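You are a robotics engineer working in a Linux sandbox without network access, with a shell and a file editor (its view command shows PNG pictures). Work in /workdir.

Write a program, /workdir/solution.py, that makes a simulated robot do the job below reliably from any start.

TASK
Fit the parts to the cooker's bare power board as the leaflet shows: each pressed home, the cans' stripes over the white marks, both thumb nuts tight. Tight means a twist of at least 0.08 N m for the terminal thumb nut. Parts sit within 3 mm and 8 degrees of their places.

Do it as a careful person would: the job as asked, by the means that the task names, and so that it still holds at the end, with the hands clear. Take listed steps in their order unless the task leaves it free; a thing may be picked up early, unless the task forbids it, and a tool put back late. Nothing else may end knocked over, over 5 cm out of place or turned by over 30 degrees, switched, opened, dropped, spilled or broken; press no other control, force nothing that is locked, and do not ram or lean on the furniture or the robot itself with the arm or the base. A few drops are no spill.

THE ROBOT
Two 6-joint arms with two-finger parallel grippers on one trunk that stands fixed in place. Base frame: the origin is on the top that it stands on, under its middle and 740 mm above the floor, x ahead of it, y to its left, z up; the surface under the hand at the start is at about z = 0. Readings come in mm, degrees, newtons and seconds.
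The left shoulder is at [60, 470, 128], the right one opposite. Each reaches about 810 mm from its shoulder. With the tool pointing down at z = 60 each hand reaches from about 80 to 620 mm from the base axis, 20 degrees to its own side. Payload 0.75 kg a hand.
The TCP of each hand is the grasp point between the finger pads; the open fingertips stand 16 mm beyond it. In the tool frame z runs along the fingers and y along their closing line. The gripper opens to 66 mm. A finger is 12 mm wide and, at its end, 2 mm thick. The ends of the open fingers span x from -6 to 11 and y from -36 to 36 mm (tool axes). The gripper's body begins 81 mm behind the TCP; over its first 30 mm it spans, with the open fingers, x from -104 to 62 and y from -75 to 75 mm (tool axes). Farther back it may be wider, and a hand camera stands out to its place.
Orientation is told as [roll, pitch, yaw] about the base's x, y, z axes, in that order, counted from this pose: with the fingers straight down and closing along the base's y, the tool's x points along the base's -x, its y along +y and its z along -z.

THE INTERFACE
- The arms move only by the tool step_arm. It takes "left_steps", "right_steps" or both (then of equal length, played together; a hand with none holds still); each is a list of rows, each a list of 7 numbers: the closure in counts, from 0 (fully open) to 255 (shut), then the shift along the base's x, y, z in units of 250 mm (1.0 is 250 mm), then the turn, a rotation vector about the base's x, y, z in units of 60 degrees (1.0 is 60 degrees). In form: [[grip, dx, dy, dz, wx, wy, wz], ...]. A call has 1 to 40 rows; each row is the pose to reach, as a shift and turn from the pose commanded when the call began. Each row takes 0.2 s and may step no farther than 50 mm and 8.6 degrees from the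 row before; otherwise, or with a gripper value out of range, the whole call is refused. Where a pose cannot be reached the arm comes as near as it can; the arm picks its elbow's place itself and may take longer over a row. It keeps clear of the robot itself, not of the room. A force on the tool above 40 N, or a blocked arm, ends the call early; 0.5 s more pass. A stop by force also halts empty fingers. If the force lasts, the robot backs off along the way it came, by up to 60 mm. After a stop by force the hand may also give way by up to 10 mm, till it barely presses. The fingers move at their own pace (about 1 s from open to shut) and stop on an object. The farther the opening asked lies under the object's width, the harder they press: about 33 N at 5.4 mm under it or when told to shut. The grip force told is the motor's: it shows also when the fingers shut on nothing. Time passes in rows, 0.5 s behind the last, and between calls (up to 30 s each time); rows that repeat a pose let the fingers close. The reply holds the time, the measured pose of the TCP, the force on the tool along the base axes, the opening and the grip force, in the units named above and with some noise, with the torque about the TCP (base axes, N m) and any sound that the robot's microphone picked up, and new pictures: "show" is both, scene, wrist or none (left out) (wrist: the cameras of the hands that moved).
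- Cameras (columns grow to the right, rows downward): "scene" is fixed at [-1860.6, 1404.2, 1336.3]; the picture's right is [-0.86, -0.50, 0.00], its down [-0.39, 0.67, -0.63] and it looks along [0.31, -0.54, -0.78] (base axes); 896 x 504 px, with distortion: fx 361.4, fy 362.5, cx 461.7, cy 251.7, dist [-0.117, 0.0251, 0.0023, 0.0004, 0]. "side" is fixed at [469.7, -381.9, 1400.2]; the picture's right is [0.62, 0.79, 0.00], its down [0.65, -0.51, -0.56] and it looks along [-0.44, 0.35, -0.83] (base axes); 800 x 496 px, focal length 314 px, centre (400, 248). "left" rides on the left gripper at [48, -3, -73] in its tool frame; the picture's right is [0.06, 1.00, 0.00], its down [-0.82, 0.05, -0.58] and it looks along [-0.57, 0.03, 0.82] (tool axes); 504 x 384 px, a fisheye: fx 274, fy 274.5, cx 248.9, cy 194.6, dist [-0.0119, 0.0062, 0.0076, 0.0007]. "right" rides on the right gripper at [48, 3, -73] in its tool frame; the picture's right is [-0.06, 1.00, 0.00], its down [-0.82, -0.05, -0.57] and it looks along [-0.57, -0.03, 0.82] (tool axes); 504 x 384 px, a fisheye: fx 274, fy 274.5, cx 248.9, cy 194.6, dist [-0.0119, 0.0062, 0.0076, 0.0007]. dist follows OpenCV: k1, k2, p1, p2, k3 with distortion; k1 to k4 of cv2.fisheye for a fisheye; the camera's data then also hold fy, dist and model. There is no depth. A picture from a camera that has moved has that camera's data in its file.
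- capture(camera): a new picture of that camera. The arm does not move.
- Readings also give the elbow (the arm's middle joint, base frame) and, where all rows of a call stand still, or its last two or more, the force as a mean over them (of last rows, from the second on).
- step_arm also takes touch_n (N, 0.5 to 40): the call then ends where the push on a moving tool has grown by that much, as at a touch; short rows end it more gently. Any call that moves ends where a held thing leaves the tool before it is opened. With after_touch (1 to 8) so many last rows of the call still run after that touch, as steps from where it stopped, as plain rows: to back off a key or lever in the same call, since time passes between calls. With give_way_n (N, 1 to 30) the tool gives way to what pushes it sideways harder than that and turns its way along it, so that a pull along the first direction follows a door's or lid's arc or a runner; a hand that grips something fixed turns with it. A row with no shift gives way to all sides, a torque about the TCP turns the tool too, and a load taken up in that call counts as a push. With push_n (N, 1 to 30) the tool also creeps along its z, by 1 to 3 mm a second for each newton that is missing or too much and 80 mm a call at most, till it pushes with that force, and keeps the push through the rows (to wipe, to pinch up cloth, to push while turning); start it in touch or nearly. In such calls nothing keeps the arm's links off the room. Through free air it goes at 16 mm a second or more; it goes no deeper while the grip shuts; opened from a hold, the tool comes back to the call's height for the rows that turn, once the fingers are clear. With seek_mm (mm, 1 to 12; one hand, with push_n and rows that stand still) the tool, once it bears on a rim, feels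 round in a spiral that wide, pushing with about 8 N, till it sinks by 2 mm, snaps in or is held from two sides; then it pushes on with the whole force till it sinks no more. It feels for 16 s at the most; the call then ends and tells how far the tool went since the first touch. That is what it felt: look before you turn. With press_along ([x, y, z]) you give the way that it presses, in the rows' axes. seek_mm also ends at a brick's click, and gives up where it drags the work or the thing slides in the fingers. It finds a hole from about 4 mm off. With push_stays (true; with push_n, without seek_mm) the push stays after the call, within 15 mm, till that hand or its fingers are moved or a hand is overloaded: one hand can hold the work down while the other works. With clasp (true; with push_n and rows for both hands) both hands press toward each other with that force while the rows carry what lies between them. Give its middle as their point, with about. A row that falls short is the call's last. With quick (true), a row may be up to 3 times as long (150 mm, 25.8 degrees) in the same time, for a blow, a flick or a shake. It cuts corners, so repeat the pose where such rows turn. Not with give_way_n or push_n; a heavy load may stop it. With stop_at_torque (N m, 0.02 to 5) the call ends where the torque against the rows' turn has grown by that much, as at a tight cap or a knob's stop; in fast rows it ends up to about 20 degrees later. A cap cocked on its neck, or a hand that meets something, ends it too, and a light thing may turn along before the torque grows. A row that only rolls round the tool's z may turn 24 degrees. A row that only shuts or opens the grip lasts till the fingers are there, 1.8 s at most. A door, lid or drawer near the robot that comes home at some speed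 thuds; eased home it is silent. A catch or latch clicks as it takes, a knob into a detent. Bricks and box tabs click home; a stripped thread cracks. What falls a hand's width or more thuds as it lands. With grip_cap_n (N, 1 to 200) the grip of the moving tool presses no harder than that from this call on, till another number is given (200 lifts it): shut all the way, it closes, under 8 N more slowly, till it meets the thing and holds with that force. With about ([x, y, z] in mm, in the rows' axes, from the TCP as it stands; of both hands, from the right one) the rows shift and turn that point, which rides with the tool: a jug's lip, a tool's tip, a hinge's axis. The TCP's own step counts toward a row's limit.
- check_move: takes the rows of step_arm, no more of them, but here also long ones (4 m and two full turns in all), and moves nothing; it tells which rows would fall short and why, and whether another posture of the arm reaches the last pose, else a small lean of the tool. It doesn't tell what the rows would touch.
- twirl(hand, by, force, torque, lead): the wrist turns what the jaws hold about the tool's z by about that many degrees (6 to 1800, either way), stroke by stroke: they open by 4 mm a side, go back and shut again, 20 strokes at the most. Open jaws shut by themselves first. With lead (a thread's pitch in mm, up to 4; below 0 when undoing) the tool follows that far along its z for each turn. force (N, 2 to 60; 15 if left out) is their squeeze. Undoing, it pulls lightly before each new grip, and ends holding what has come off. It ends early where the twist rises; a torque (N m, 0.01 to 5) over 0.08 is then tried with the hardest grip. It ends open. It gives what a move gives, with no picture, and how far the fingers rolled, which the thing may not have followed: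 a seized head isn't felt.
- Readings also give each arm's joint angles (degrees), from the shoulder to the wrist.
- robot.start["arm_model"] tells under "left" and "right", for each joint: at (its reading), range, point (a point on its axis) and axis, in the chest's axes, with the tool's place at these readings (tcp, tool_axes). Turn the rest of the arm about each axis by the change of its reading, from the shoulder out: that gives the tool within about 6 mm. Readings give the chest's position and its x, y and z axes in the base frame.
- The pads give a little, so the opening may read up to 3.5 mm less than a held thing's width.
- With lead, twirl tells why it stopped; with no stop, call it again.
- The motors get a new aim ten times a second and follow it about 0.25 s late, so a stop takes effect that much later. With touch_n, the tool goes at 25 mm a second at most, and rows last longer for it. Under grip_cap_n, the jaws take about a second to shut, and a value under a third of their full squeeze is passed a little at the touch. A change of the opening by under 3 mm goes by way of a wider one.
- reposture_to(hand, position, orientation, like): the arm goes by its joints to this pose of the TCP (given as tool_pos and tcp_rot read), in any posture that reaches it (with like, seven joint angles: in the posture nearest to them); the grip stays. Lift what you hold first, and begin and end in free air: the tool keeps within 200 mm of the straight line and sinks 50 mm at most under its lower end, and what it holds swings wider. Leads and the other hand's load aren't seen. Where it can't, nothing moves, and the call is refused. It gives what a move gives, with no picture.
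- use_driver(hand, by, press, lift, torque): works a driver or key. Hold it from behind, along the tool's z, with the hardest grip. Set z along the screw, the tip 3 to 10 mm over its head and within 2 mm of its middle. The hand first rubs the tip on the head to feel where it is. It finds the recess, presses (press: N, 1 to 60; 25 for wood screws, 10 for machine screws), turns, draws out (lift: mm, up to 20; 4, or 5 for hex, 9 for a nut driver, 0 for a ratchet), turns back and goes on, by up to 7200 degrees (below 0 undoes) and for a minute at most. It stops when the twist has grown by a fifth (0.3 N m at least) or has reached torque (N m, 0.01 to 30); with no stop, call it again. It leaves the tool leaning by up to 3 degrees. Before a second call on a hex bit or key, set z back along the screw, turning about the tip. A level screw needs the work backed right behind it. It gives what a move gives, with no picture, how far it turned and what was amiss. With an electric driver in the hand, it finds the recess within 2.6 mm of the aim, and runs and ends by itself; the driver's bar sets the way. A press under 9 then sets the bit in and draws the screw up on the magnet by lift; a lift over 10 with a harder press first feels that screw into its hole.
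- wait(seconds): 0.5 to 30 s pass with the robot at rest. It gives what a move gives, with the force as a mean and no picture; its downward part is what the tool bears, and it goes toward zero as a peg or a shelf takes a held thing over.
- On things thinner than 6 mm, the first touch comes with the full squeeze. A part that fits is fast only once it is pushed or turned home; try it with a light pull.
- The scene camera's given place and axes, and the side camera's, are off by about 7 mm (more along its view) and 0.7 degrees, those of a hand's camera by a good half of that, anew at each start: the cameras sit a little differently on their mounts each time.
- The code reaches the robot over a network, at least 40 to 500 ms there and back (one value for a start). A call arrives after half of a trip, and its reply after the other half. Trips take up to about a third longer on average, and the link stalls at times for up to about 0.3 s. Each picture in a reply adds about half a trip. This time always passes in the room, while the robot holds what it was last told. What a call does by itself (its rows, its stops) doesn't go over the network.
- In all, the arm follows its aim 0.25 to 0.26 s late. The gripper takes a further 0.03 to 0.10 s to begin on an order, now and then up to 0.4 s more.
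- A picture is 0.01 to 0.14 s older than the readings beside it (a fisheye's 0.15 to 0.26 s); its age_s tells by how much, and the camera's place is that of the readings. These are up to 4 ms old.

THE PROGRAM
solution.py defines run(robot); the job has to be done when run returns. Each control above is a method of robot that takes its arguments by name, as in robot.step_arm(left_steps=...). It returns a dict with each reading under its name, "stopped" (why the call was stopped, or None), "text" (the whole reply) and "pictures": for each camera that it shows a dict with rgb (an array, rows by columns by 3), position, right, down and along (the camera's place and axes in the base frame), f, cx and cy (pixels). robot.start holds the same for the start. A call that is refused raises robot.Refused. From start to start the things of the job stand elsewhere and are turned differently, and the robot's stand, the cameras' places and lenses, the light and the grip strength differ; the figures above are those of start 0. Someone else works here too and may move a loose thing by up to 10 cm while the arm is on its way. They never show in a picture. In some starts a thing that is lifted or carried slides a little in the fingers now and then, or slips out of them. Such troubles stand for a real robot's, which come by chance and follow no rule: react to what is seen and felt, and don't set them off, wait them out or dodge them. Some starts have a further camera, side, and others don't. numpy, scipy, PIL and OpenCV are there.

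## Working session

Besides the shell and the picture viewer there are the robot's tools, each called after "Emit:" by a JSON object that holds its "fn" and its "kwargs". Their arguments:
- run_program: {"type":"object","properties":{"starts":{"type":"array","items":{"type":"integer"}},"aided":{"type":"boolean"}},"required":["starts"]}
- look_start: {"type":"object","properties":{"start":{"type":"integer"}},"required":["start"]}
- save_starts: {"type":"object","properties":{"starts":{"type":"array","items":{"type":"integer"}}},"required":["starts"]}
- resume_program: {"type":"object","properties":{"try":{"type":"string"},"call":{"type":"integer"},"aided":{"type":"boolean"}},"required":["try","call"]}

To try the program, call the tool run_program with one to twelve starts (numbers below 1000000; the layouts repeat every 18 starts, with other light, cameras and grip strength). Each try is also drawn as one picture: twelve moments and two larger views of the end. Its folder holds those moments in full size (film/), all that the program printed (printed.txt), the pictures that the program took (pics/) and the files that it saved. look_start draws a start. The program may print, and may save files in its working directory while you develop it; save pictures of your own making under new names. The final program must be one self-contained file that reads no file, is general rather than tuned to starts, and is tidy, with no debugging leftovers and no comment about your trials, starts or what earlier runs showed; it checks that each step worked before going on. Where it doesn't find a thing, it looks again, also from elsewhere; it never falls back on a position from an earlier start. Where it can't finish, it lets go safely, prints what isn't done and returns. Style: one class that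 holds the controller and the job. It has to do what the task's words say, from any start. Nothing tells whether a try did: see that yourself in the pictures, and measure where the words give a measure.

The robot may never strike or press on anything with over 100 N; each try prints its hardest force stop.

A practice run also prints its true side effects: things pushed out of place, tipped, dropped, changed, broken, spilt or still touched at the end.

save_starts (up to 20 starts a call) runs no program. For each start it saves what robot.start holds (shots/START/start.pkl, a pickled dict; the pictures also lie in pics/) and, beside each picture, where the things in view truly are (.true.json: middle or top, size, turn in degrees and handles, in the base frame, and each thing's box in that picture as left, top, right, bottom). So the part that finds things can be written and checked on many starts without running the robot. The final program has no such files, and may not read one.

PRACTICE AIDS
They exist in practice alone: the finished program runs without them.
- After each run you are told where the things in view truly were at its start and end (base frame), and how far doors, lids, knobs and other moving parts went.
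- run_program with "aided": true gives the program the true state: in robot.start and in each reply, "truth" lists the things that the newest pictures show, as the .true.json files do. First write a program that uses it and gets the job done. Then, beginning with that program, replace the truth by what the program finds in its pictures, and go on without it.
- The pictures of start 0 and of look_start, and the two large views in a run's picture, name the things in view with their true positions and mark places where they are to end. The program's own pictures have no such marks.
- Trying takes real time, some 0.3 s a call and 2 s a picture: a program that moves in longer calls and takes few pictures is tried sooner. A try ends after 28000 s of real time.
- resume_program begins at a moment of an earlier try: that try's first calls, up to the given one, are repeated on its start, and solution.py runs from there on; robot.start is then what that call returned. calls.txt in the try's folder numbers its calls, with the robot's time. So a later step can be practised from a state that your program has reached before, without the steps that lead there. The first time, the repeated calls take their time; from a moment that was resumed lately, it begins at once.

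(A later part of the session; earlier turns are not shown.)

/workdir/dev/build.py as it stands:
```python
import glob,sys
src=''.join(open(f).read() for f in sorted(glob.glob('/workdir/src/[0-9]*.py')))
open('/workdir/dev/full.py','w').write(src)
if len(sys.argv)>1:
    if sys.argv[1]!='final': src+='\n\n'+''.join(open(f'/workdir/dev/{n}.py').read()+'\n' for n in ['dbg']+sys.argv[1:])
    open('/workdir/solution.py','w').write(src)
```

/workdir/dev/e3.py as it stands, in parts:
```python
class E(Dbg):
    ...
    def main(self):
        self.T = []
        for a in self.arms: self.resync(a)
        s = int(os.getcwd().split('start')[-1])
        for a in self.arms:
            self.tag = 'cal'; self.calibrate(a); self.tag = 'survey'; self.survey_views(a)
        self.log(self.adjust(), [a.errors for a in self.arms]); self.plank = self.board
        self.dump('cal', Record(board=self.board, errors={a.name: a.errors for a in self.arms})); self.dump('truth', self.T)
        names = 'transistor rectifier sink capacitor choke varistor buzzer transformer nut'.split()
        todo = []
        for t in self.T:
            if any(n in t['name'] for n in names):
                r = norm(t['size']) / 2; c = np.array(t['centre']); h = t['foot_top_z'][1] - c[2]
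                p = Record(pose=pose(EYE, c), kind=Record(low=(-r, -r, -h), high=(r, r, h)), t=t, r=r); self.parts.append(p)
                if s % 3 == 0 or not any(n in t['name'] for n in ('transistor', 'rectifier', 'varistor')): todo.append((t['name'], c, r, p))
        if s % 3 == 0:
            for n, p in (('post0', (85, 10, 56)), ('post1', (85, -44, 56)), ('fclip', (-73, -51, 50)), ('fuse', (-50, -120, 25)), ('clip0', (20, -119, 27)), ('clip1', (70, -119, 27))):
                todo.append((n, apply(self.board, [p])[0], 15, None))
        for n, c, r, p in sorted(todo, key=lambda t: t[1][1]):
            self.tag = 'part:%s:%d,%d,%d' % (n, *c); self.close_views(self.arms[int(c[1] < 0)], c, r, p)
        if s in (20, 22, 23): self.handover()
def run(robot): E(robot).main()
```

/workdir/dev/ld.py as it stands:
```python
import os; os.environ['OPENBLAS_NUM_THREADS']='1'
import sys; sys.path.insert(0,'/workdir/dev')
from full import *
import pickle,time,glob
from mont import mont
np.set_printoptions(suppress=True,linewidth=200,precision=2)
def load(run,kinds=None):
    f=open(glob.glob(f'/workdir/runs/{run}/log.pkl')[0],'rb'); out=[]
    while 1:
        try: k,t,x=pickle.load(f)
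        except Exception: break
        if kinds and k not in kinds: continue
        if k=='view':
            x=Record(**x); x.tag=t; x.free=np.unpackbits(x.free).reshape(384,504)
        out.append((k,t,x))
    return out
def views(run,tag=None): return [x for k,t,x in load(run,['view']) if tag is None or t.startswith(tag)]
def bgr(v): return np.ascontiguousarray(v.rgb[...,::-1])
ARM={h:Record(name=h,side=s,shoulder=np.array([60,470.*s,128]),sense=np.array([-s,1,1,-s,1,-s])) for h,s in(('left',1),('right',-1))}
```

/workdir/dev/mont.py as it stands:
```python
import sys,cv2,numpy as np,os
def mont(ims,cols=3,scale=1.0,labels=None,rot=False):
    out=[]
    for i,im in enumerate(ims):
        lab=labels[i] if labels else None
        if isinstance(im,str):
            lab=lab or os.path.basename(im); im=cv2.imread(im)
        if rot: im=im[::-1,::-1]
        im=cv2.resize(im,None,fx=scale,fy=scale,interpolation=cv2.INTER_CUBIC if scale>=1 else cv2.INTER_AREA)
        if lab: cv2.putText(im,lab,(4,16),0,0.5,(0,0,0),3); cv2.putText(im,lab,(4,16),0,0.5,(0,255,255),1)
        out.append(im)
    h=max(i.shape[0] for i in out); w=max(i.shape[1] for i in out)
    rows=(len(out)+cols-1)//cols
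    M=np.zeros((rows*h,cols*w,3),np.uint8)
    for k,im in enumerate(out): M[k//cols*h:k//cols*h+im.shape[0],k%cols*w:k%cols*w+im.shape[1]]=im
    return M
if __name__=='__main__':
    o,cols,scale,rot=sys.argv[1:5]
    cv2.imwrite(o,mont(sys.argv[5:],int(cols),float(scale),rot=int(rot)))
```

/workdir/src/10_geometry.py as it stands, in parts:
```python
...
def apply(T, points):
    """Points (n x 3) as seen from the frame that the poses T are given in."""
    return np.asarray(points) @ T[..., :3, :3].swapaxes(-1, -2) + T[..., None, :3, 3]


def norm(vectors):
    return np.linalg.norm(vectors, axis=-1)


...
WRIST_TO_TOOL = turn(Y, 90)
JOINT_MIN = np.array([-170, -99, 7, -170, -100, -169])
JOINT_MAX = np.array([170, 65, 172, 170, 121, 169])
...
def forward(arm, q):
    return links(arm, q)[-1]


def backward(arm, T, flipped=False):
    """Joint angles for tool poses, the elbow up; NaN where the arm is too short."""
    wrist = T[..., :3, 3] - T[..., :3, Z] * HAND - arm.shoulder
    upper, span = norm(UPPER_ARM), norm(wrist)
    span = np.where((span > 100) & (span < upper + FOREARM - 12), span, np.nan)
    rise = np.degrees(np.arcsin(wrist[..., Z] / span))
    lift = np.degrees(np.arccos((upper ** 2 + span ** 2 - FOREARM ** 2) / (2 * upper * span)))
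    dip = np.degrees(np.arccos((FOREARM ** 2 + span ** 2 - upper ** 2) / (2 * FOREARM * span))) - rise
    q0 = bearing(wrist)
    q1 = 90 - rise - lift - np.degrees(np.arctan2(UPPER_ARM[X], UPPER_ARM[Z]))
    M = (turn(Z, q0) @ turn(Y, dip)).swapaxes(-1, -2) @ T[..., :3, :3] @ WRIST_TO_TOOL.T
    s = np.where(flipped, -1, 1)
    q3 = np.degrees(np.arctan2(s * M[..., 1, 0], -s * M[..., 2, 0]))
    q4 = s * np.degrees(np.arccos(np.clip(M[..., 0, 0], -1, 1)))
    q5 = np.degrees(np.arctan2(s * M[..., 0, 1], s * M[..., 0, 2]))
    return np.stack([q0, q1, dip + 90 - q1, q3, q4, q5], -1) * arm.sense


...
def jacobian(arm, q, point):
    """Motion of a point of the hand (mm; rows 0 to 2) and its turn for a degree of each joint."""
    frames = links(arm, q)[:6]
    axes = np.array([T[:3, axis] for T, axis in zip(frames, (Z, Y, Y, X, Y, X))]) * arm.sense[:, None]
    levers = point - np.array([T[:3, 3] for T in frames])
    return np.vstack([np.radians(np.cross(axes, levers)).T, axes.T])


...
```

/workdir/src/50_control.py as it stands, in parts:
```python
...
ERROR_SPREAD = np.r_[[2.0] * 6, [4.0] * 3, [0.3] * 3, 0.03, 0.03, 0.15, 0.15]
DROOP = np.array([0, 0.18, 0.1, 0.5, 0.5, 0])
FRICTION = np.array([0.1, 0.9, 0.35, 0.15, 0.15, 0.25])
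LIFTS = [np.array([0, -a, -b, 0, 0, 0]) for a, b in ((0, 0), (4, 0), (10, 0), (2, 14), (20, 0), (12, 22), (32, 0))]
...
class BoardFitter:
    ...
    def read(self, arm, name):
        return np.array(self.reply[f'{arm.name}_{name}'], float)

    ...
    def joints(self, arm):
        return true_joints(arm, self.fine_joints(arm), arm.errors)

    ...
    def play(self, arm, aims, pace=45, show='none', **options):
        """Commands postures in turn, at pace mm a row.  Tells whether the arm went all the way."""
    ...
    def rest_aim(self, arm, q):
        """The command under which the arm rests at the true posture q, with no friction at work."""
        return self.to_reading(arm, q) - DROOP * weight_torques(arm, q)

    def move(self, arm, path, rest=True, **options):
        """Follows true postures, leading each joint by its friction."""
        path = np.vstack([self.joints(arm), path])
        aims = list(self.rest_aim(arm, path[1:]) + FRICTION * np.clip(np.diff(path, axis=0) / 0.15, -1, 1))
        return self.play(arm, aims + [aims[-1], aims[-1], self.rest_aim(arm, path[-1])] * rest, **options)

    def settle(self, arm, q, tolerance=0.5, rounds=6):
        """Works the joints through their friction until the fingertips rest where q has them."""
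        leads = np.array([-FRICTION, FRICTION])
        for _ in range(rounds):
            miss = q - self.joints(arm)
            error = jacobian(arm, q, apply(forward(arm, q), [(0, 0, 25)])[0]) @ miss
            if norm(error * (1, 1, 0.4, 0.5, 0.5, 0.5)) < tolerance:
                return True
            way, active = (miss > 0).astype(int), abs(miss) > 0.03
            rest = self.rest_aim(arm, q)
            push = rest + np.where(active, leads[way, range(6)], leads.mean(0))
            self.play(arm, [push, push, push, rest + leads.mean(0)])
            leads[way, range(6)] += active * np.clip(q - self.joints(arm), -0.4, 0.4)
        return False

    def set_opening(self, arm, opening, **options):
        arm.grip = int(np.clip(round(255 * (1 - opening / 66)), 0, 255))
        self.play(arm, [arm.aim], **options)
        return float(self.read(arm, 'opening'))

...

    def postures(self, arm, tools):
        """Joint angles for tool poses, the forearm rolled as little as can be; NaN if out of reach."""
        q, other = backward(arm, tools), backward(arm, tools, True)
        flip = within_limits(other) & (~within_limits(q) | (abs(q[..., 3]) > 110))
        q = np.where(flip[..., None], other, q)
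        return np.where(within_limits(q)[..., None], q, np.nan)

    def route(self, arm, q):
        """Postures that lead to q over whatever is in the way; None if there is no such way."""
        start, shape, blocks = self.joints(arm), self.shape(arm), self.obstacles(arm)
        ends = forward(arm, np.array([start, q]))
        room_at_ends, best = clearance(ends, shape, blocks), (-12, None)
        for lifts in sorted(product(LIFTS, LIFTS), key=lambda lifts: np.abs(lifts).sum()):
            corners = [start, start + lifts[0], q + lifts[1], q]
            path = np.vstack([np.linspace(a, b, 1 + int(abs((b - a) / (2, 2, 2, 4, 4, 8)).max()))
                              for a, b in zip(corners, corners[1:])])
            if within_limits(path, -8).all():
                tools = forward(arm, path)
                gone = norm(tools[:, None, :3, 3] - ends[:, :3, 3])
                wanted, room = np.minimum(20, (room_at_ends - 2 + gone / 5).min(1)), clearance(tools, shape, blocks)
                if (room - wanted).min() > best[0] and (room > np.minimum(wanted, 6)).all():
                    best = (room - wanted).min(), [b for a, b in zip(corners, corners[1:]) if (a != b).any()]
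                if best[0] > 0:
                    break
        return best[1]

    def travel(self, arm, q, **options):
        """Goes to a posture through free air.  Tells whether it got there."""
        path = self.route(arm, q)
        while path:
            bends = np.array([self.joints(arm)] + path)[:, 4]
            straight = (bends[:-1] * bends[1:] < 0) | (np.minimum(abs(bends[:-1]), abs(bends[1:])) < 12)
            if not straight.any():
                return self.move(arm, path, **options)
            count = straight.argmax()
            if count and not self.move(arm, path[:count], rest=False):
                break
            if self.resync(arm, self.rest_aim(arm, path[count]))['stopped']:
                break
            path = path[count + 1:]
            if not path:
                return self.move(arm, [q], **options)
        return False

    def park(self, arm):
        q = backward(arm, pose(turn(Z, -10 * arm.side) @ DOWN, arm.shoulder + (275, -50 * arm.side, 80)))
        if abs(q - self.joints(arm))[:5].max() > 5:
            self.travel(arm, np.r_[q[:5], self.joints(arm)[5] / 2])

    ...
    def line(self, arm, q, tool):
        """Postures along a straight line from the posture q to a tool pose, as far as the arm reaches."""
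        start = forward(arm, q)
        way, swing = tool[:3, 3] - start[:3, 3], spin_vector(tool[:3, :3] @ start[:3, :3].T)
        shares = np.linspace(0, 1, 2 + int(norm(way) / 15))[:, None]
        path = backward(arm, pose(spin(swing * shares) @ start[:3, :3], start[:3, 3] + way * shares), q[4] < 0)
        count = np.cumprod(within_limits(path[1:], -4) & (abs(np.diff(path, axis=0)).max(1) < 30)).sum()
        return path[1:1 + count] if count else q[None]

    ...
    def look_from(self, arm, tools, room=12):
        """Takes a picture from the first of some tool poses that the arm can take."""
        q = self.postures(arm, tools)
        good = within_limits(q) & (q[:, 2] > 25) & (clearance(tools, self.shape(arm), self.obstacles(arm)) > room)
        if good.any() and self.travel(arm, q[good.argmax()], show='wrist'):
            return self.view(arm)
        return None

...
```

Emit:
{"fn": "run_program", "kwargs": {"starts": [20,23], "aided": true}}

```text
start 20: the program ran to its end; ended at 136 s after 89 calls; force stops 0; side effects: none; picture: runs/011_start20/film.png
truly, at the start (base frame, mm): power transistor middle [178.0, -200.0, 29.0], turned -90.0 degrees; bridge rectifier middle [288.0, -140.0, 29.0], turned -90.0 degrees; finned heat sink middle [432.0, 129.0, 22.0], turned -69.0 degrees; black box capacitor middle [299.0, -306.0, 9.0], turned -174.0 degrees; blue box capacitor middle [134.0, 235.0, 19.0], turned 90.0 degrees; ring choke middle [392.0, 28.0, 19.0], turned -120.0 degrees; yellow box capacitor middle [392.0, -157.0, 19.0], turned -155.0 degrees; disc varistor middle [233.0, 275.0, 27.0], turned -90.0 degrees; brown can capacitor middle [242.0, -290.0, 8.0], turned -72.0 degrees; small transformer middle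 [77.0, 271.0, 12.0], turned -131.0 degrees; blue can capacitor middle [108.0, 164.0, 6.0], turned -4.0 degrees; blue can capacitor middle [111.0, -265.0, 6.0], turned -164.0 degrees; round buzzer middle [164.0, 353.0, 7.0], turned 117.0 degrees; spring clip middle [144.0, 15.0, 26.0], turned -90.0 degrees; spring clip middle [144.0, -35.0, 26.0], turned -90.0 degrees; terminal thumb nut middle [219.0, 242.0, 27.0], turned -8.0 degrees
truly, at the end (base frame, mm): power transistor middle [178.0, -200.0, 29.0], turned -90.0 degrees; bridge rectifier middle [288.0, -140.0, 29.0], turned -90.0 degrees; finned heat sink middle [432.0, 129.0, 22.0], turned -69.0 degrees; black box capacitor middle [299.0, -306.0, 9.0], turned -174.0 degrees; blue box capacitor middle [134.0, 235.0, 19.0], turned 90.0 degrees; ring choke middle [392.0, 28.0, 19.0], turned -120.0 degrees; yellow box capacitor middle [392.0, -157.0, 19.0], turned -155.0 degrees; disc varistor middle [233.0, 275.0, 27.0], turned -90.0 degrees; brown can capacitor middle [242.0, -290.0, 8.0], turned -72.0 degrees; small transformer middle [77.0, 271.0, 12.0], turned -131.0 degrees; blue can capacitor middle [108.0, 164.0, 6.0], turned -4.0 degrees; round buzzer middle [164.0, 353.0, 7.0], turned 117.0 degrees; spring clip middle [144.0, 15.0, 26.0], turned -90.0 degrees; spring clip middle [144.0, -35.0, 26.0], turned -90.0 degrees; terminal thumb nut middle [219.0, 242.0, 27.0], turned -8.0 degrees; terminal thumb nut middle [301.0, -221.0, 27.0], turned 159.0 degrees

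start 23: the program ran to its end; ended at 143 s after 89 calls; force stops 0; side effects: none; picture: runs/011_start23/film.png
truly, at the start (base frame, mm): power transistor middle [228.0, -200.0, 29.0], turned -90.0 degrees; bridge rectifier middle [338.0, -140.0, 29.0], turned -90.0 degrees; finned heat sink middle [167.0, 204.0, 22.0], turned 6.0 degrees; black box capacitor middle [486.0, -238.0, 9.0], turned 64.0 degrees; blue box capacitor middle [471.0, 287.0, 7.0], turned 152.0 degrees; ring choke middle [501.0, 71.0, 7.0], turned -174.0 degrees; yellow box capacitor middle [395.0, -257.0, 19.0], turned -109.0 degrees; disc varistor middle [283.0, 275.0, 27.0], turned -90.0 degrees; brown can capacitor middle [474.0, -181.0, 8.0], turned 66.0 degrees; small transformer middle [225.0, 375.0, 12.0], turned 162.0 degrees; blue can capacitor middle [437.0, 0.0, 18.0], turned 8.0 degrees; blue can capacitor middle [231.0, -247.0, 18.0], turned 135.0 degrees; round buzzer middle [436.0, -35.0, 21.0], turned 129.0 degrees; spring clip middle [194.0, 15.0, 26.0], turned -90.0 degrees; spring clip middle [194.0, -35.0, 26.0], turned -90.0 degrees; terminal thumb nut middle [310.0, 258.0, 27.0], turned -109.0 degrees
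truly, at the end (base frame, mm): power transistor middle [228.0, -200.0, 29.0], turned -90.0 degrees; bridge rectifier middle [338.0, -140.0, 29.0], turned -90.0 degrees; finned heat sink middle [167.0, 204.0, 22.0], turned 6.0 degrees; black box capacitor middle [486.0, -238.0, 9.0], turned 64.0 degrees; blue box capacitor middle [471.0, 287.0, 7.0], turned 152.0 degrees; ring choke middle [501.0, 71.0, 7.0], turned -174.0 degrees; yellow box capacitor middle [395.0, -257.0, 19.0], turned -109.0 degrees; disc varistor middle [283.0, 275.0, 27.0], turned -90.0 degrees; brown can capacitor middle [474.0, -181.0, 8.0], turned 66.0 degrees; small transformer middle [225.0, 375.0, 12.0], turned 162.0 degrees; blue can capacitor middle [437.0, 0.0, 18.0], turned 8.0 degrees; blue can capacitor middle [231.0, -247.0, 18.0], turned 135.0 degrees; round buzzer middle [436.0, -35.0, 21.0], turned 129.0 degrees; spring clip middle [194.0, 15.0, 26.0], turned -90.0 degrees; spring clip middle [194.0, -35.0, 26.0], turned -90.0 degrees; terminal thumb nut middle [310.0, 258.0, 27.0], turned -109.0 degrees
```

```bash
cd /workdir; cat > /tmp/a.py <<'E'
import sys; sys.path.insert(0,'/workdir/dev')
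from ld import *
W=np.full((2*330,6*300,3),255,np.uint8)
for ri,r in enumerate(('011_start20','011_start23')):
    L=load(r,['play']); P=[x for k,t,x in L if t in('ramp','hold','rep','back')]
    A=np.array([x.aims[-1] for x in P]); Q=np.array([x.q for x in P]); print(np.diff([x.t for x in P])[[3,24,30,50]])
    for j in range(6):
        for Y_,c in ((A[:,j]-A[0,j],(255,0,0)),(Q[:,j]-Q[0,j],(0,0,255))):
            Y_=Y_*(-1 if j==4 else 1)
            for i,y in enumerate(Y_): cv2.circle(W,(j*300+10+int(i*4.6),int(ri*330+300-y*150)),2,c,-1)
    for tag in('d1','d2'):
        e=np.array([x.aims[-1]-x.q for k,t,x in L if t==tag]); print(r,tag,e.mean(0),e.std(0))
    print('ramp',(A-Q)[:22].mean(0),(A-Q)[:22].std(0),'rep',(A-Q)[30:45].mean(0),(A-Q)[30:45].std(0),'back',(A-Q)[-1])
cv2.imwrite('/tmp/a.png',W)
E
python3 /tmp/a.py
```

```text
[1.  1.6 0.8 1. ]
011_start20 d1 [-0.05 -1.26 -0.38  0.06 -0.04  0.04] [0.05 0.11 0.14 0.08 0.15 0.07]
011_start20 d2 [-0.06 -1.34 -0.43 -0.    0.    0.06] [0.05 0.09 0.11 0.05 0.09 0.1 ]
ramp [ 0.08 -0.26 -0.    0.2  -0.14  0.25] [0.05 0.14 0.07 0.09 0.13 0.09] rep [ 0.07 -0.23 -0.1   0.16 -0.05  0.14] [0.05 0.05 0.06 0.15 0.14 0.04] back [-0.07 -2.53 -0.7   0.21  0.01 -0.1 ]
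[1.1 1.7 0.9 1.1]
011_start23 d1 [-0.03 -1.18 -0.48 -0.05  0.04  0.03] [0.06 0.13 0.16 0.04 0.11 0.09]
011_start23 d2 [-0.07 -1.33 -0.37 -0.01  0.03  0.03] [0.04 0.1  0.16 0.07 0.1  0.08]
ramp [ 0.09 -0.33  0.12  0.2  -0.17  0.09] [0.04 0.07 0.06 0.1  0.08 0.09] rep [ 0.16 -0.12 -0.22  0.12  0.14  0.21] [0.04 0.05 0.1  0.07 0.13 0.09] back [-0.13 -2.49 -0.65  0.21 -0.11 -0.14]
```

View /tmp/a.png

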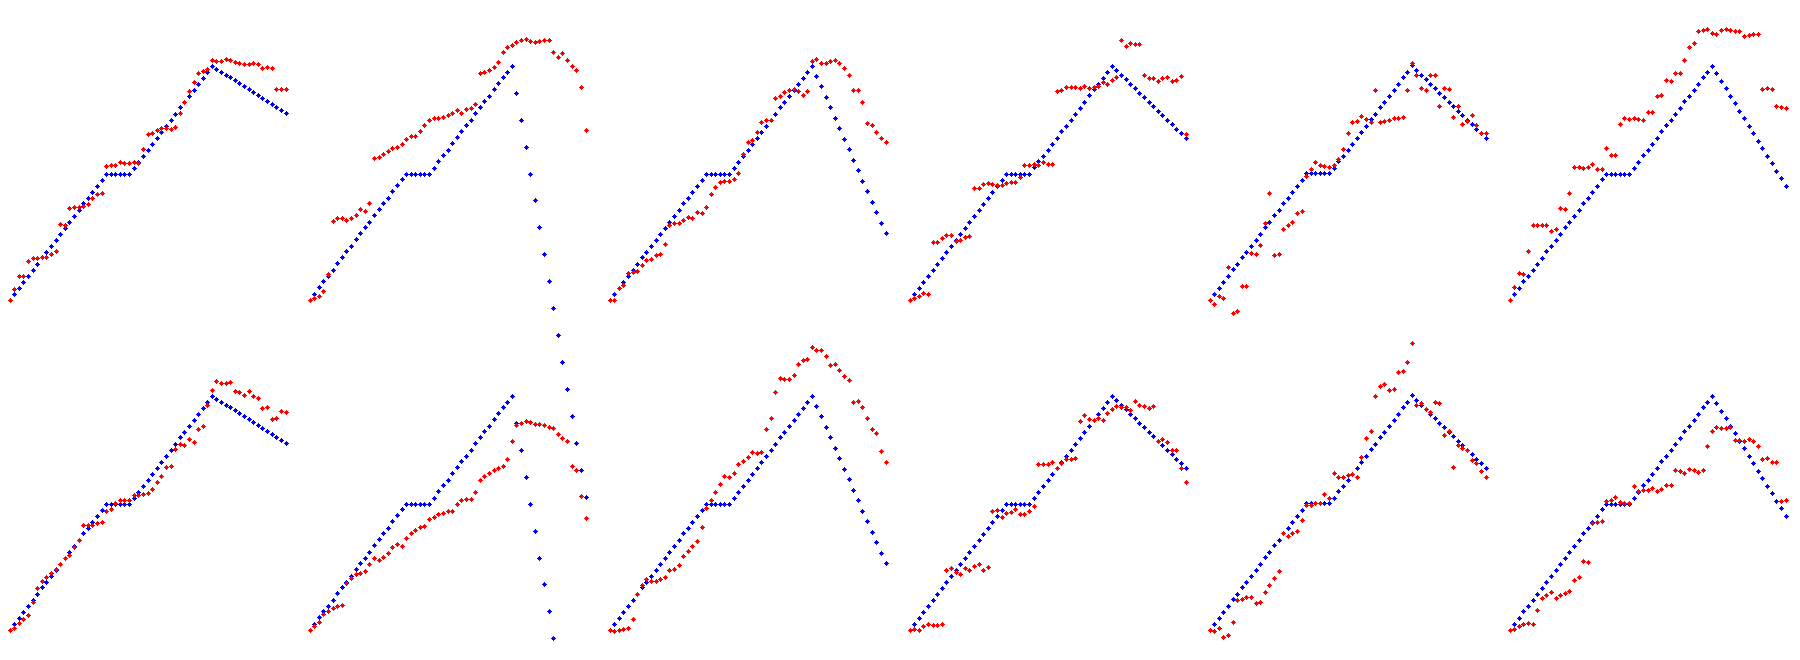

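```bash
cd /workdir/src; python3 - <<'E'
s=open('50_control.py').read()
a=s.index("    def settle("); b=s.index("    def set_opening(")
s=s[:a]+'''    def settle(self, arm, q, tolerance=0.6, weights=(1, 1, 0.5)):
        """Works the joints through their friction until the fingertips rest where q has them."""
        J = jacobian(arm, q, apply(forward(arm, q), [(0, 0, 22)])[0]) * np.r_[weights, 0.5, 0.5, 0.5][:, None]
        rest, learnt = self.rest_aim(arm, q), np.zeros((2, 6))
        for attempt in range(8):
            miss = q - self.joints(arm)
            if norm(J @ miss) < tolerance + 0.12 * attempt:
                return True
            effect = norm(J.T) * abs(miss)
            way, active = (miss > 0).astype(int), effect > 0.45 * effect.max()
            push = rest + active * (np.sign(miss) * FRICTION + learnt[way, range(6)])
            if not self.play(arm, [push, push, push, rest]):
                break
            learnt[way, range(6)] += 0.6 * active * (q - self.joints(arm))
            learnt = np.clip(learnt, -0.5, 0.5)
        return False

'''+s[b:]
s=s.replace("DROOP = np.array([0, 0.18, 0.1, 0.5, 0.5, 0])","DROOP = np.array([0, 0.195, 0.1, 0.5, 0.5, 0])").replace("FRICTION = np.array([0.1, 0.9, 0.35, 0.15, 0.15, 0.25])","FRICTION = np.array([0.1, 1.0, 0.35, 0.15, 0.12, 0.18])")
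open('50_control.py','w').write(s)
E
cd ../dev; sed -i 's/if s in (20, 22, 23)/if s in (23, 25)/' e3.py; python3 build.py e3
```

```text
(no output)
```

Emit:
{"fn": "run_program", "kwargs": {"starts": [23,24,25,26,27,28,29,30], "aided": true}}

```text
start 23: the program crashed; ended at 288 s after 92 calls; force stops 0; side effects: pb transistor is still touched; picture: runs/012_start23/film.png
truly, at the start (base frame, mm): power transistor middle [228.0, -200.0, 29.0], turned -90.0 degrees; bridge rectifier middle [338.0, -140.0, 29.0], turned -90.0 degrees; finned heat sink middle [167.0, 204.0, 22.0], turned 6.0 degrees; black box capacitor middle [486.0, -238.0, 9.0], turned 64.0 degrees; blue box capacitor middle [471.0, 287.0, 7.0], turned 152.0 degrees; ring choke middle [501.0, 71.0, 7.0], turned -174.0 degrees; yellow box capacitor middle [395.0, -257.0, 19.0], turned -109.0 degrees; disc varistor middle [283.0, 275.0, 27.0], turned -90.0 degrees; brown can capacitor middle [474.0, -181.0, 8.0], turned 66.0 degrees; small transformer middle [225.0, 375.0, 12.0], turned 162.0 degrees; blue can capacitor middle [437.0, 0.0, 18.0], turned 8.0 degrees; blue can capacitor middle [231.0, -247.0, 18.0], turned 135.0 degrees; round buzzer middle [436.0, -35.0, 21.0], turned 129.0 degrees; spring clip middle [194.0, 15.0, 26.0], turned -90.0 degrees; spring clip middle [194.0, -35.0, 26.0], turned -90.0 degrees; terminal thumb nut middle [310.0, 258.0, 27.0], turned -109.0 degrees
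truly, at the end (base frame, mm): power transistor middle [229.0, -199.0, 101.0], turned -90.0 degrees; bridge rectifier middle [338.0, -140.0, 29.0], turned -90.0 degrees; finned heat sink middle [167.0, 204.0, 22.0], turned 6.0 degrees; black box capacitor middle [486.0, -238.0, 9.0], turned 64.0 degrees; blue box capacitor middle [471.0, 287.0, 7.0], turned 152.0 degrees; ring choke middle [501.0, 71.0, 7.0], turned -174.0 degrees; yellow box capacitor middle [395.0, -257.0, 19.0], turned -109.0 degrees; disc varistor middle [283.0, 275.0, 27.0], turned -90.0 degrees; brown can capacitor middle [474.0, -181.0, 8.0], turned 66.0 degrees; small transformer middle [225.0, 375.0, 12.0], turned 162.0 degrees; terminal thumb nut middle [263.0, -176.0, 27.0], turned 80.0 degrees; circuit board holder middle [313.0, 35.0, 38.0], turned -90.0 degrees; circuit job board middle [308.0, 35.0, 16.0], turned -90.0 degrees; power board leaflet middle [628.0, 10.0, 133.0], turned -90.0 degrees
Traceback (most recent call last):
  File "solution.py", line 876, in run
    def run(robot): E(robot).main()
                    ~~~~~~~~~~~~~^^
  File "solution.py", line 875, in main
    if s in (23, 25): self.handover()
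                      ~~~~~~~~~~~~~^^
  File "solution.py", line 848, in handover
    self.travel(A, qa); P = self.tool(A) @ inverse(G)
    ~~~~~~~~~~~^^^^^^^
  File "solution.py", line 630, in travel
    if self.resync(arm, self.rest_aim(arm, path[count]))['stopped']:
       ~~~~~~~~~~~^^^^^^^^^^^^^^^^^^^^^^^^^^^^^^^^^^^^^^
  File "solution.py", line 509, in resync
    return self.call('reposture_to', hand=arm.name, position=T[:3, 3].tolist(), orientation=angles.tolist(),
           ~~~~~~~~~^^^^^^^^^^^^^^^^^^^^^^^^^^^^^^^^^^^^^^^^^^^^^^^^^^^^^^^^^^^^^^^^^^^^^^^^^^^^^^^^^^^^^^^^
  File "solution.py", line 825, in call
    o = super().call(control, **k)
  File "solution.py", line 799, in call
    o = super().call(control, **k); self.n += 1
  File "solution.py", line 498, in call
    self.reply = getattr(self.robot, control)(**arguments)
                 ~~~~~~~~~~~~~~~~~~~~~~~~~~~~^^^^^^^^^^^^^
Refused: it found no way there; nothing moved

start 24: the program ran to its end; ended at 400 s after 111 calls; force stops 0; side effects: none; picture: runs/012_start24/film.png
truly, at the start (base frame, mm): power transistor middle [178.0, -250.0, 29.0], turned -90.0 degrees; bridge rectifier middle [288.0, -190.0, 29.0], turned -90.0 degrees; finned heat sink middle [417.0, 46.0, 23.0], turned -131.0 degrees; black box capacitor middle [375.0, -358.0, 9.0], turned 9.0 degrees; blue box capacitor middle [409.0, 215.0, 15.0], turned -98.0 degrees; ring choke middle [136.0, -270.0, 19.0], turned -92.0 degrees; yellow box capacitor middle [174.0, -333.0, 12.0], turned 66.0 degrees; disc varistor middle [233.0, 225.0, 27.0], turned -90.0 degrees; brown can capacitor middle [305.0, -359.0, 8.0], turned 148.0 degrees; small transformer middle [215.0, 308.0, 10.0], turned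 -28.0 degrees; blue can capacitor middle [145.0, 154.0, 20.0], turned -101.0 degrees; blue can capacitor middle [397.0, -208.0, 18.0], turned -171.0 degrees; round buzzer middle [268.0, 307.0, 7.0], turned 117.0 degrees; spring clip middle [144.0, -35.0, 26.0], turned -90.0 degrees; spring clip middle [144.0, -85.0, 26.0], turned -90.0 degrees; terminal thumb nut middle [279.0, 241.0, 27.0], turned -47.0 degrees
truly, at the end (base frame, mm): bridge rectifier middle [288.0, -190.0, 29.0], turned -90.0 degrees; finned heat sink middle [417.0, 46.0, 23.0], turned -131.0 degrees; black box capacitor middle [375.0, -358.0, 9.0], turned 9.0 degrees; blue box capacitor middle [409.0, 215.0, 15.0], turned -98.0 degrees; ring choke middle [136.0, -270.0, 19.0], turned -92.0 degrees; yellow box capacitor middle [174.0, -333.0, 12.0], turned 66.0 degrees; brown can capacitor middle [305.0, -359.0, 8.0], turned 148.0 degrees; small transformer middle [215.0, 308.0, 10.0], turned -28.0 degrees; blue can capacitor middle [145.0, 154.0, 20.0], turned -101.0 degrees; blue can capacitor middle [397.0, -208.0, 18.0], turned -171.0 degrees; round buzzer middle [268.0, 307.0, 7.0], turned 117.0 degrees; terminal thumb nut middle [222.0, -188.0, 27.0], turned 125.0 degrees; circuit board holder middle [263.0, -15.0, 38.0], turned -90.0 degrees; circuit job board middle [258.0, -15.0, 16.0], turned -90.0 degrees; power board leaflet middle [550.0, -83.0, 133.0], turned -89.0 degrees

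start 25: the program crashed; ended at 296 s after 91 calls; force stops 0; side effects: pb transistor is still touched; picture: runs/012_start25/film.png
truly, at the start (base frame, mm): power transistor middle [228.0, -200.0, 29.0], turned -90.0 degrees; bridge rectifier middle [338.0, -140.0, 29.0], turned -90.0 degrees; finned heat sink middle [462.0, 79.0, 17.0], turned -97.0 degrees; black box capacitor middle [287.0, -223.0, 31.0], turned -76.0 degrees; blue box capacitor middle [227.0, 359.0, 12.0], turned -126.0 degrees; ring choke middle [288.0, -291.0, 7.0], turned -10.0 degrees; yellow box capacitor middle [130.0, -156.0, 15.0], turned 168.0 degrees; disc varistor middle [283.0, 275.0, 27.0], turned -90.0 degrees; brown can capacitor middle [206.0, -319.0, 8.0], turned 81.0 degrees; small transformer middle [461.0, 308.0, 12.0], turned -109.0 degrees; blue can capacitor middle [474.0, 284.0, 6.0], turned -150.0 degrees; blue can capacitor middle [183.0, 208.0, 18.0], turned 92.0 degrees; round buzzer middle [205.0, 153.0, 21.0], turned 41.0 degrees; spring clip middle [194.0, 15.0, 26.0], turned -90.0 degrees; spring clip middle [194.0, -35.0, 26.0], turned -90.0 degrees; terminal thumb nut middle [376.0, 265.0, 27.0], turned -154.0 degrees
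truly, at the end (base frame, mm): power transistor middle [226.0, -200.0, 101.0], turned -90.0 degrees; bridge rectifier middle [338.0, -140.0, 29.0], turned -90.0 degrees; finned heat sink middle [462.0, 79.0, 17.0], turned -97.0 degrees; black box capacitor middle [287.0, -223.0, 31.0], turned -76.0 degrees; blue box capacitor middle [227.0, 359.0, 12.0], turned -126.0 degrees; yellow box capacitor middle [130.0, -156.0, 15.0], turned 168.0 degrees; disc varistor middle [283.0, 275.0, 27.0], turned -90.0 degrees; brown can capacitor middle [206.0, -319.0, 8.0], turned 81.0 degrees; small transformer middle [461.0, 308.0, 12.0], turned -109.0 degrees; blue can capacitor middle [474.0, 284.0, 6.0], turned -150.0 degrees; blue can capacitor middle [183.0, 208.0, 18.0], turned 92.0 degrees; terminal thumb nut middle [376.0, 265.0, 27.0], turned -154.0 degrees; terminal thumb nut middle [366.0, -189.0, 27.0], turned -52.0 degrees; circuit board holder middle [313.0, 35.0, 38.0], turned -90.0 degrees; circuit job board middle [308.0, 35.0, 16.0], turned -90.0 degrees; power board leaflet middle [592.0, -41.0, 133.0], turned -90.0 degrees
Traceback (most recent call last):
  File "solution.py", line 876, in run
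    def run(robot): E(robot).main()
                    ~~~~~~~~~~~~~^^
  File "solution.py", line 875, in main
    if s in (23, 25): self.handover()
                      ~~~~~~~~~~~~~^^
  File "solution.py", line 848, in handover
    self.travel(A, qa); P = self.tool(A) @ inverse(G)
    ~~~~~~~~~~~^^^^^^^
  File "solution.py", line 630, in travel
    if self.resync(arm, self.rest_aim(arm, path[count]))['stopped']:
       ~~~~~~~~~~~^^^^^^^^^^^^^^^^^^^^^^^^^^^^^^^^^^^^^^
  File "solution.py", line 509, in resync
    return self.call('reposture_to', hand=arm.name, position=T[:3, 3].tolist(), orientation=angles.tolist(),
           ~~~~~~~~~^^^^^^^^^^^^^^^^^^^^^^^^^^^^^^^^^^^^^^^^^^^^^^^^^^^^^^^^^^^^^^^^^^^^^^^^^^^^^^^^^^^^^^^^
  File "solution.py", line 825, in call
    o = super().call(control, **k)
  File "solution.py", line 799, in call
    o = super().call(control, **k); self.n += 1
  File "solution.py", line 498, in call
    self.reply = getattr(self.robot, control)(**arguments)
                 ~~~~~~~~~~~~~~~~~~~~~~~~~~~~^^^^^^^^^^^^^
Refused: it found no way there; nothing moved

start 26: the program ran to its end; ended at 276 s after 85 calls; force stops 0; side effects: none; picture: runs/012_start26/film.png
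truly, at the start (base frame, mm): power transistor middle [178.0, -200.0, 29.0], turned -90.0 degrees; bridge rectifier middle [288.0, -140.0, 29.0], turned -90.0 degrees; finned heat sink middle [121.0, 222.0, 21.0], turned 88.0 degrees; black box capacitor middle [427.0, 100.0, 17.0], turned -99.0 degrees; blue box capacitor middle [326.0, 324.0, 19.0], turned -169.0 degrees; ring choke middle [72.0, -344.0, 15.0], turned 137.0 degrees; yellow box capacitor middle [427.0, -175.0, 7.0], turned -80.0 degrees; disc varistor middle [233.0, 275.0, 27.0], turned -90.0 degrees; brown can capacitor middle [412.0, -6.0, 8.0], turned -144.0 degrees; small transformer middle [206.0, 375.0, 12.0], turned -59.0 degrees; blue can capacitor middle [183.0, 238.0, 28.0], turned -60.0 degrees; round buzzer middle [419.0, -105.0, 7.0], turned -175.0 degrees; terminal thumb nut middle [367.0, 219.0, 27.0], turned 180.0 degrees; terminal thumb nut middle [217.0, -223.0, 27.0], turned 159.0 degrees; circuit board holder middle [263.0, 35.0, 38.0], turned -90.0 degrees; circuit job board middle [258.0, 35.0, 16.0], turned -90.0 degrees
truly, at the end (base frame, mm): bridge rectifier middle [288.0, -140.0, 29.0], turned -90.0 degrees; finned heat sink middle [121.0, 222.0, 21.0], turned 88.0 degrees; black box capacitor middle [427.0, 100.0, 17.0], turned -99.0 degrees; blue box capacitor middle [326.0, 324.0, 19.0], turned -169.0 degrees; ring choke middle [72.0, -344.0, 15.0], turned 137.0 degrees; yellow box capacitor middle [427.0, -175.0, 7.0], turned -80.0 degrees; brown can capacitor middle [412.0, -6.0, 8.0], turned -144.0 degrees; small transformer middle [206.0, 375.0, 12.0], turned -59.0 degrees; blue can capacitor middle [183.0, 238.0, 28.0], turned -60.0 degrees; round buzzer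 middle [419.0, -105.0, 7.0], turned -175.0 degrees; terminal thumb nut middle [367.0, 219.0, 27.0], turned 180.0 degrees; terminal thumb nut middle [217.0, -223.0, 27.0], turned 159.0 degrees; circuit job board middle [258.0, 35.0, 16.0], turned -90.0 degrees; circuit board holder middle [263.0, 35.0, 38.0], turned -90.0 degrees

start 27: the program ran to its end; ended at 365 s after 110 calls; force stops 0; side effects: none; picture: runs/012_start27/film.png
truly, at the start (base frame, mm): power transistor middle [228.0, -250.0, 29.0], turned -90.0 degrees; bridge rectifier middle [338.0, -190.0, 29.0], turned -90.0 degrees; finned heat sink middle [471.0, 213.0, 13.0], turned -87.0 degrees; black box capacitor middle [485.0, -15.0, 9.0], turned -137.0 degrees; blue box capacitor middle [134.0, 174.0, 7.0], turned 16.0 degrees; ring choke middle [283.0, -366.0, 7.0], turned 45.0 degrees; yellow box capacitor middle [459.0, -296.0, 14.0], turned -134.0 degrees; disc varistor middle [283.0, 225.0, 27.0], turned -90.0 degrees; brown can capacitor middle [465.0, -161.0, 8.0], turned 85.0 degrees; small transformer middle [183.0, 246.0, 24.0], turned -14.0 degrees; blue can capacitor middle [205.0, 122.0, 20.0], turned -5.0 degrees; blue can capacitor middle [200.0, 83.0, 18.0], turned 0.0 degrees; round buzzer middle [282.0, 272.0, 21.0], turned 171.0 degrees; spring clip middle [194.0, -35.0, 26.0], turned -90.0 degrees; spring clip middle [194.0, -85.0, 26.0], turned -90.0 degrees; terminal thumb nut middle [245.0, 221.0, 27.0], turned 7.0 degrees
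truly, at the end (base frame, mm): power transistor middle [228.0, -250.0, 29.0], turned -90.0 degrees; bridge rectifier middle [338.0, -190.0, 29.0], turned -90.0 degrees; finned heat sink middle [471.0, 213.0, 13.0], turned -87.0 degrees; black box capacitor middle [485.0, -15.0, 9.0], turned -137.0 degrees; blue box capacitor middle [134.0, 174.0, 7.0], turned 16.0 degrees; ring choke middle [283.0, -366.0, 7.0], turned 45.0 degrees; yellow box capacitor middle [459.0, -296.0, 14.0], turned -134.0 degrees; disc varistor middle [283.0, 225.0, 27.0], turned -90.0 degrees; brown can capacitor middle [465.0, -161.0, 8.0], turned 85.0 degrees; small transformer middle [183.0, 246.0, 24.0], turned -14.0 degrees; blue can capacitor middle [205.0, 122.0, 20.0], turned -5.0 degrees; blue can capacitor middle [200.0, 83.0, 18.0], turned 0.0 degrees; round buzzer middle [282.0, 272.0, 21.0], turned 171.0 degrees; terminal thumb nut middle [245.0, 221.0, 27.0], turned 7.0 degrees; terminal thumb nut middle [338.0, -255.0, 27.0], turned -90.0 degrees; circuit board holder middle [313.0, -15.0, 38.0], turned -90.0 degrees

start 28: the program ran to its end; ended at 270 s after 83 calls; force stops 0; side effects: none; picture: runs/012_start28/film.png
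truly, at the start (base frame, mm): power transistor middle [178.0, -250.0, 29.0], turned -90.0 degrees; bridge rectifier middle [288.0, -190.0, 29.0], turned -90.0 degrees; finned heat sink middle [381.0, 189.0, 30.0], turned -20.0 degrees; black box capacitor middle [366.0, -327.0, 13.0], turned 1.0 degrees; blue box capacitor middle [295.0, 298.0, 11.0], turned -180.0 degrees; ring choke middle [131.0, -285.0, 19.0], turned -171.0 degrees; yellow box capacitor middle [219.0, -311.0, 19.0], turned -85.0 degrees; disc varistor middle [233.0, 225.0, 27.0], turned -90.0 degrees; brown can capacitor middle [265.0, -362.0, 8.0], turned -100.0 degrees; small transformer middle [412.0, 43.0, 12.0], turned -162.0 degrees; blue can capacitor middle [88.0, 151.0, 6.0], turned -174.0 degrees; blue can capacitor middle [439.0, -85.0, 6.0], turned -38.0 degrees; round buzzer middle [110.0, 83.0, 8.0], turned -49.0 degrees; spring clip middle [144.0, -35.0, 26.0], turned -90.0 degrees; spring clip middle [144.0, -85.0, 26.0], turned -90.0 degrees; terminal thumb nut middle [226.0, 190.0, 27.0], turned 41.0 degrees
truly, at the end (base frame, mm): power transistor middle [178.0, -250.0, 29.0], turned -90.0 degrees; bridge rectifier middle [288.0, -190.0, 29.0], turned -90.0 degrees; finned heat sink middle [381.0, 189.0, 30.0], turned -20.0 degrees; black box capacitor middle [366.0, -327.0, 13.0], turned 1.0 degrees; blue box capacitor middle [295.0, 298.0, 11.0], turned -180.0 degrees; ring choke middle [131.0, -285.0, 19.0], turned -171.0 degrees; yellow box capacitor middle [219.0, -311.0, 19.0], turned -85.0 degrees; brown can capacitor middle [265.0, -362.0, 8.0], turned -100.0 degrees; small transformer middle [412.0, 43.0, 12.0], turned -162.0 degrees; blue can capacitor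 middle [88.0, 151.0, 6.0], turned -174.0 degrees; blue can capacitor middle [439.0, -85.0, 6.0], turned -38.0 degrees; round buzzer middle [110.0, 83.0, 8.0], turned -49.0 degrees; spring clip middle [144.0, -35.0, 26.0], turned -90.0 degrees; spring clip middle [144.0, -85.0, 26.0], turned -90.0 degrees; terminal thumb nut middle [226.0, 190.0, 27.0], turned 41.0 degrees; terminal thumb nut middle [228.0, -272.0, 27.0], turned 162.0 degrees

start 29: the program ran to its end; ended at 269 s after 78 calls; force stops 0; side effects: none; picture: runs/012_start29/film.png
truly, at the start (base frame, mm): power transistor middle [178.0, -250.0, 29.0], turned -90.0 degrees; bridge rectifier middle [288.0, -190.0, 29.0], turned -90.0 degrees; finned heat sink middle [408.0, 215.0, 22.0], turned -162.0 degrees; black box capacitor middle [444.0, 23.0, 9.0], turned 63.0 degrees; blue box capacitor middle [157.0, 323.0, 7.0], turned 11.0 degrees; ring choke middle [389.0, -64.0, 19.0], turned -39.0 degrees; yellow box capacitor middle [377.0, -307.0, 19.0], turned -160.0 degrees; disc varistor middle [233.0, 225.0, 27.0], turned -90.0 degrees; brown can capacitor middle [50.0, -184.0, 8.0], turned 135.0 degrees; small transformer middle [289.0, 296.0, 12.0], turned 11.0 degrees; blue can capacitor middle [211.0, 322.0, 6.0], turned -99.0 degrees; blue can capacitor middle [232.0, -282.0, 28.0], turned 100.0 degrees; round buzzer middle [59.0, 161.0, 7.0], turned 91.0 degrees; spring clip middle [144.0, -35.0, 26.0], turned -90.0 degrees; spring clip middle [144.0, -85.0, 26.0], turned -90.0 degrees; terminal thumb nut middle [213.0, 165.0, 27.0], turned -180.0 degrees
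truly, at the end (base frame, mm): power transistor middle [178.0, -250.0, 29.0], turned -90.0 degrees; bridge rectifier middle [288.0, -190.0, 29.0], turned -90.0 degrees; finned heat sink middle [408.0, 215.0, 22.0], turned -162.0 degrees; black box capacitor middle [444.0, 23.0, 9.0], turned 63.0 degrees; blue box capacitor middle [157.0, 323.0, 7.0], turned 11.0 degrees; ring choke middle [389.0, -64.0, 19.0], turned -39.0 degrees; yellow box capacitor middle [377.0, -307.0, 19.0], turned -160.0 degrees; disc varistor middle [233.0, 225.0, 27.0], turned -90.0 degrees; brown can capacitor middle [50.0, -184.0, 8.0], turned 135.0 degrees; small transformer middle [289.0, 296.0, 12.0], turned 11.0 degrees; blue can capacitor middle [211.0, 322.0, 6.0], turned -99.0 degrees; blue can capacitor middle [232.0, -282.0, 28.0], turned 100.0 degrees; round buzzer middle [59.0, 161.0, 7.0], turned 91.0 degrees; spring clip middle [144.0, -35.0, 26.0], turned -90.0 degrees; spring clip middle [144.0, -85.0, 26.0], turned -90.0 degrees; terminal thumb nut middle [213.0, 165.0, 27.0], turned -180.0 degrees

start 30: the program ran to its end; ended at 366 s after 114 calls; force stops 0; side effects: none; picture: runs/012_start30/film.png
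truly, at the start (base frame, mm): power transistor middle [128.0, -250.0, 29.0], turned -90.0 degrees; bridge rectifier middle [238.0, -190.0, 29.0], turned -90.0 degrees; finned heat sink middle [372.0, 140.0, 13.0], turned 102.0 degrees; black box capacitor middle [306.0, -330.0, 13.0], turned -3.0 degrees; blue box capacitor middle [47.0, 267.0, 7.0], turned -88.0 degrees; ring choke middle [321.0, -37.0, 19.0], turned -177.0 degrees; yellow box capacitor middle [3.0, -189.0, 7.0], turned 84.0 degrees; disc varistor middle [183.0, 225.0, 27.0], turned -90.0 degrees; brown can capacitor middle [94.0, -331.0, 8.0], turned -78.0 degrees; small transformer middle [53.0, 116.0, 12.0], turned -68.0 degrees; blue can capacitor middle [229.0, 295.0, 6.0], turned -69.0 degrees; blue can capacitor middle [56.0, -272.0, 6.0], turned -172.0 degrees; round buzzer middle [87.0, 102.0, 21.0], turned 110.0 degrees; spring clip middle [94.0, -35.0, 26.0], turned -90.0 degrees; spring clip middle [94.0, -85.0, 26.0], turned -90.0 degrees; terminal thumb nut middle [210.0, 194.0, 27.0], turned 112.0 degrees
truly, at the end (base frame, mm): bridge rectifier middle [238.0, -190.0, 29.0], turned -90.0 degrees; finned heat sink middle [372.0, 140.0, 13.0], turned 102.0 degrees; black box capacitor middle [306.0, -330.0, 13.0], turned -3.0 degrees; blue box capacitor middle [47.0, 267.0, 7.0], turned -88.0 degrees; ring choke middle [321.0, -37.0, 19.0], turned -177.0 degrees; yellow box capacitor middle [4.0, -126.0, 7.0], turned 83.0 degrees; disc varistor middle [183.0, 225.0, 27.0], turned -90.0 degrees; brown can capacitor middle [94.0, -331.0, 8.0], turned -78.0 degrees; blue can capacitor middle [229.0, 295.0, 6.0], turned -69.0 degrees; terminal thumb nut middle [210.0, 194.0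, 27.0], turned 112.0 degrees; circuit board holder middle [213.0, -15.0, 38.0], turned -90.0 degrees; circuit job board middle [208.0, -15.0, 16.0], turned -90.0 degrees; power board leaflet middle [518.0, -14.0, 133.0], turned -90.0 degrees
```

```bash
cd /workdir; grep -i "stopped\|reach\|heard\|leant" runs/012_*/log.txt | cut -c1-300
```

```text
(no output)
```

```bash
cd /workdir/src; python3 - <<'E'
s=open('10_geometry.py').read()
s=s.replace("def backward(arm, T, flipped=False):\n    \"\"\"Joint angles for tool poses, the elbow up; NaN where the arm is too short.\"\"\"","def backward(arm, T):\n    \"\"\"Joint angles for tool poses, the elbow up and the wrist not flipped; NaN where the arm is too short.\"\"\"")
s=s.replace("""    s = np.where(flipped, -1, 1)
    q3 = np.degrees(np.arctan2(s * M[..., 1, 0], -s * M[..., 2, 0]))
    q4 = s * np.degrees(np.arccos(np.clip(M[..., 0, 0], -1, 1)))
    q5 = np.degrees(np.arctan2(s * M[..., 0, 1], s * M[..., 0, 2]))""","""    q3 = np.degrees(np.arctan2(M[..., 1, 0], -M[..., 2, 0]))
    q4 = np.degrees(np.arccos(np.clip(M[..., 0, 0], -1, 1)))
    q5 = np.degrees(np.arctan2(M[..., 0, 1], M[..., 0, 2]))""")
s=s.replace("JOINT_MIN = np.array([-170, -99, 7, -170, -100, -169])","JOINT_MIN = np.array([-170, -99, 7, -170, 14, -169])")
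open('10_geometry.py','w').write(s)
s=open('50_control.py').read()
a=s.index("    def postures("); b=s.index("    def route(")
s=s[:a]+s[b:]
s=s.replace("self.postures(arm, tools)","backward(arm, tools)").replace(", q[4] < 0)",")")
a=s.index("        path = self.route(arm, q)"); b=s.index("    def park(")
s=s[:a]+"        path = self.route(arm, q)\n        return path is not None and self.move(arm, path, **options)\n\n"+s[b:]
open('50_control.py','w').write(s)
E
cd ../dev; sed -i 's/if s in (23, 25)/if s in (31, 32, 34)/; s/self.postures(/backward(/g' e3.py; python3 build.py e3
```

```text
(no output)
```

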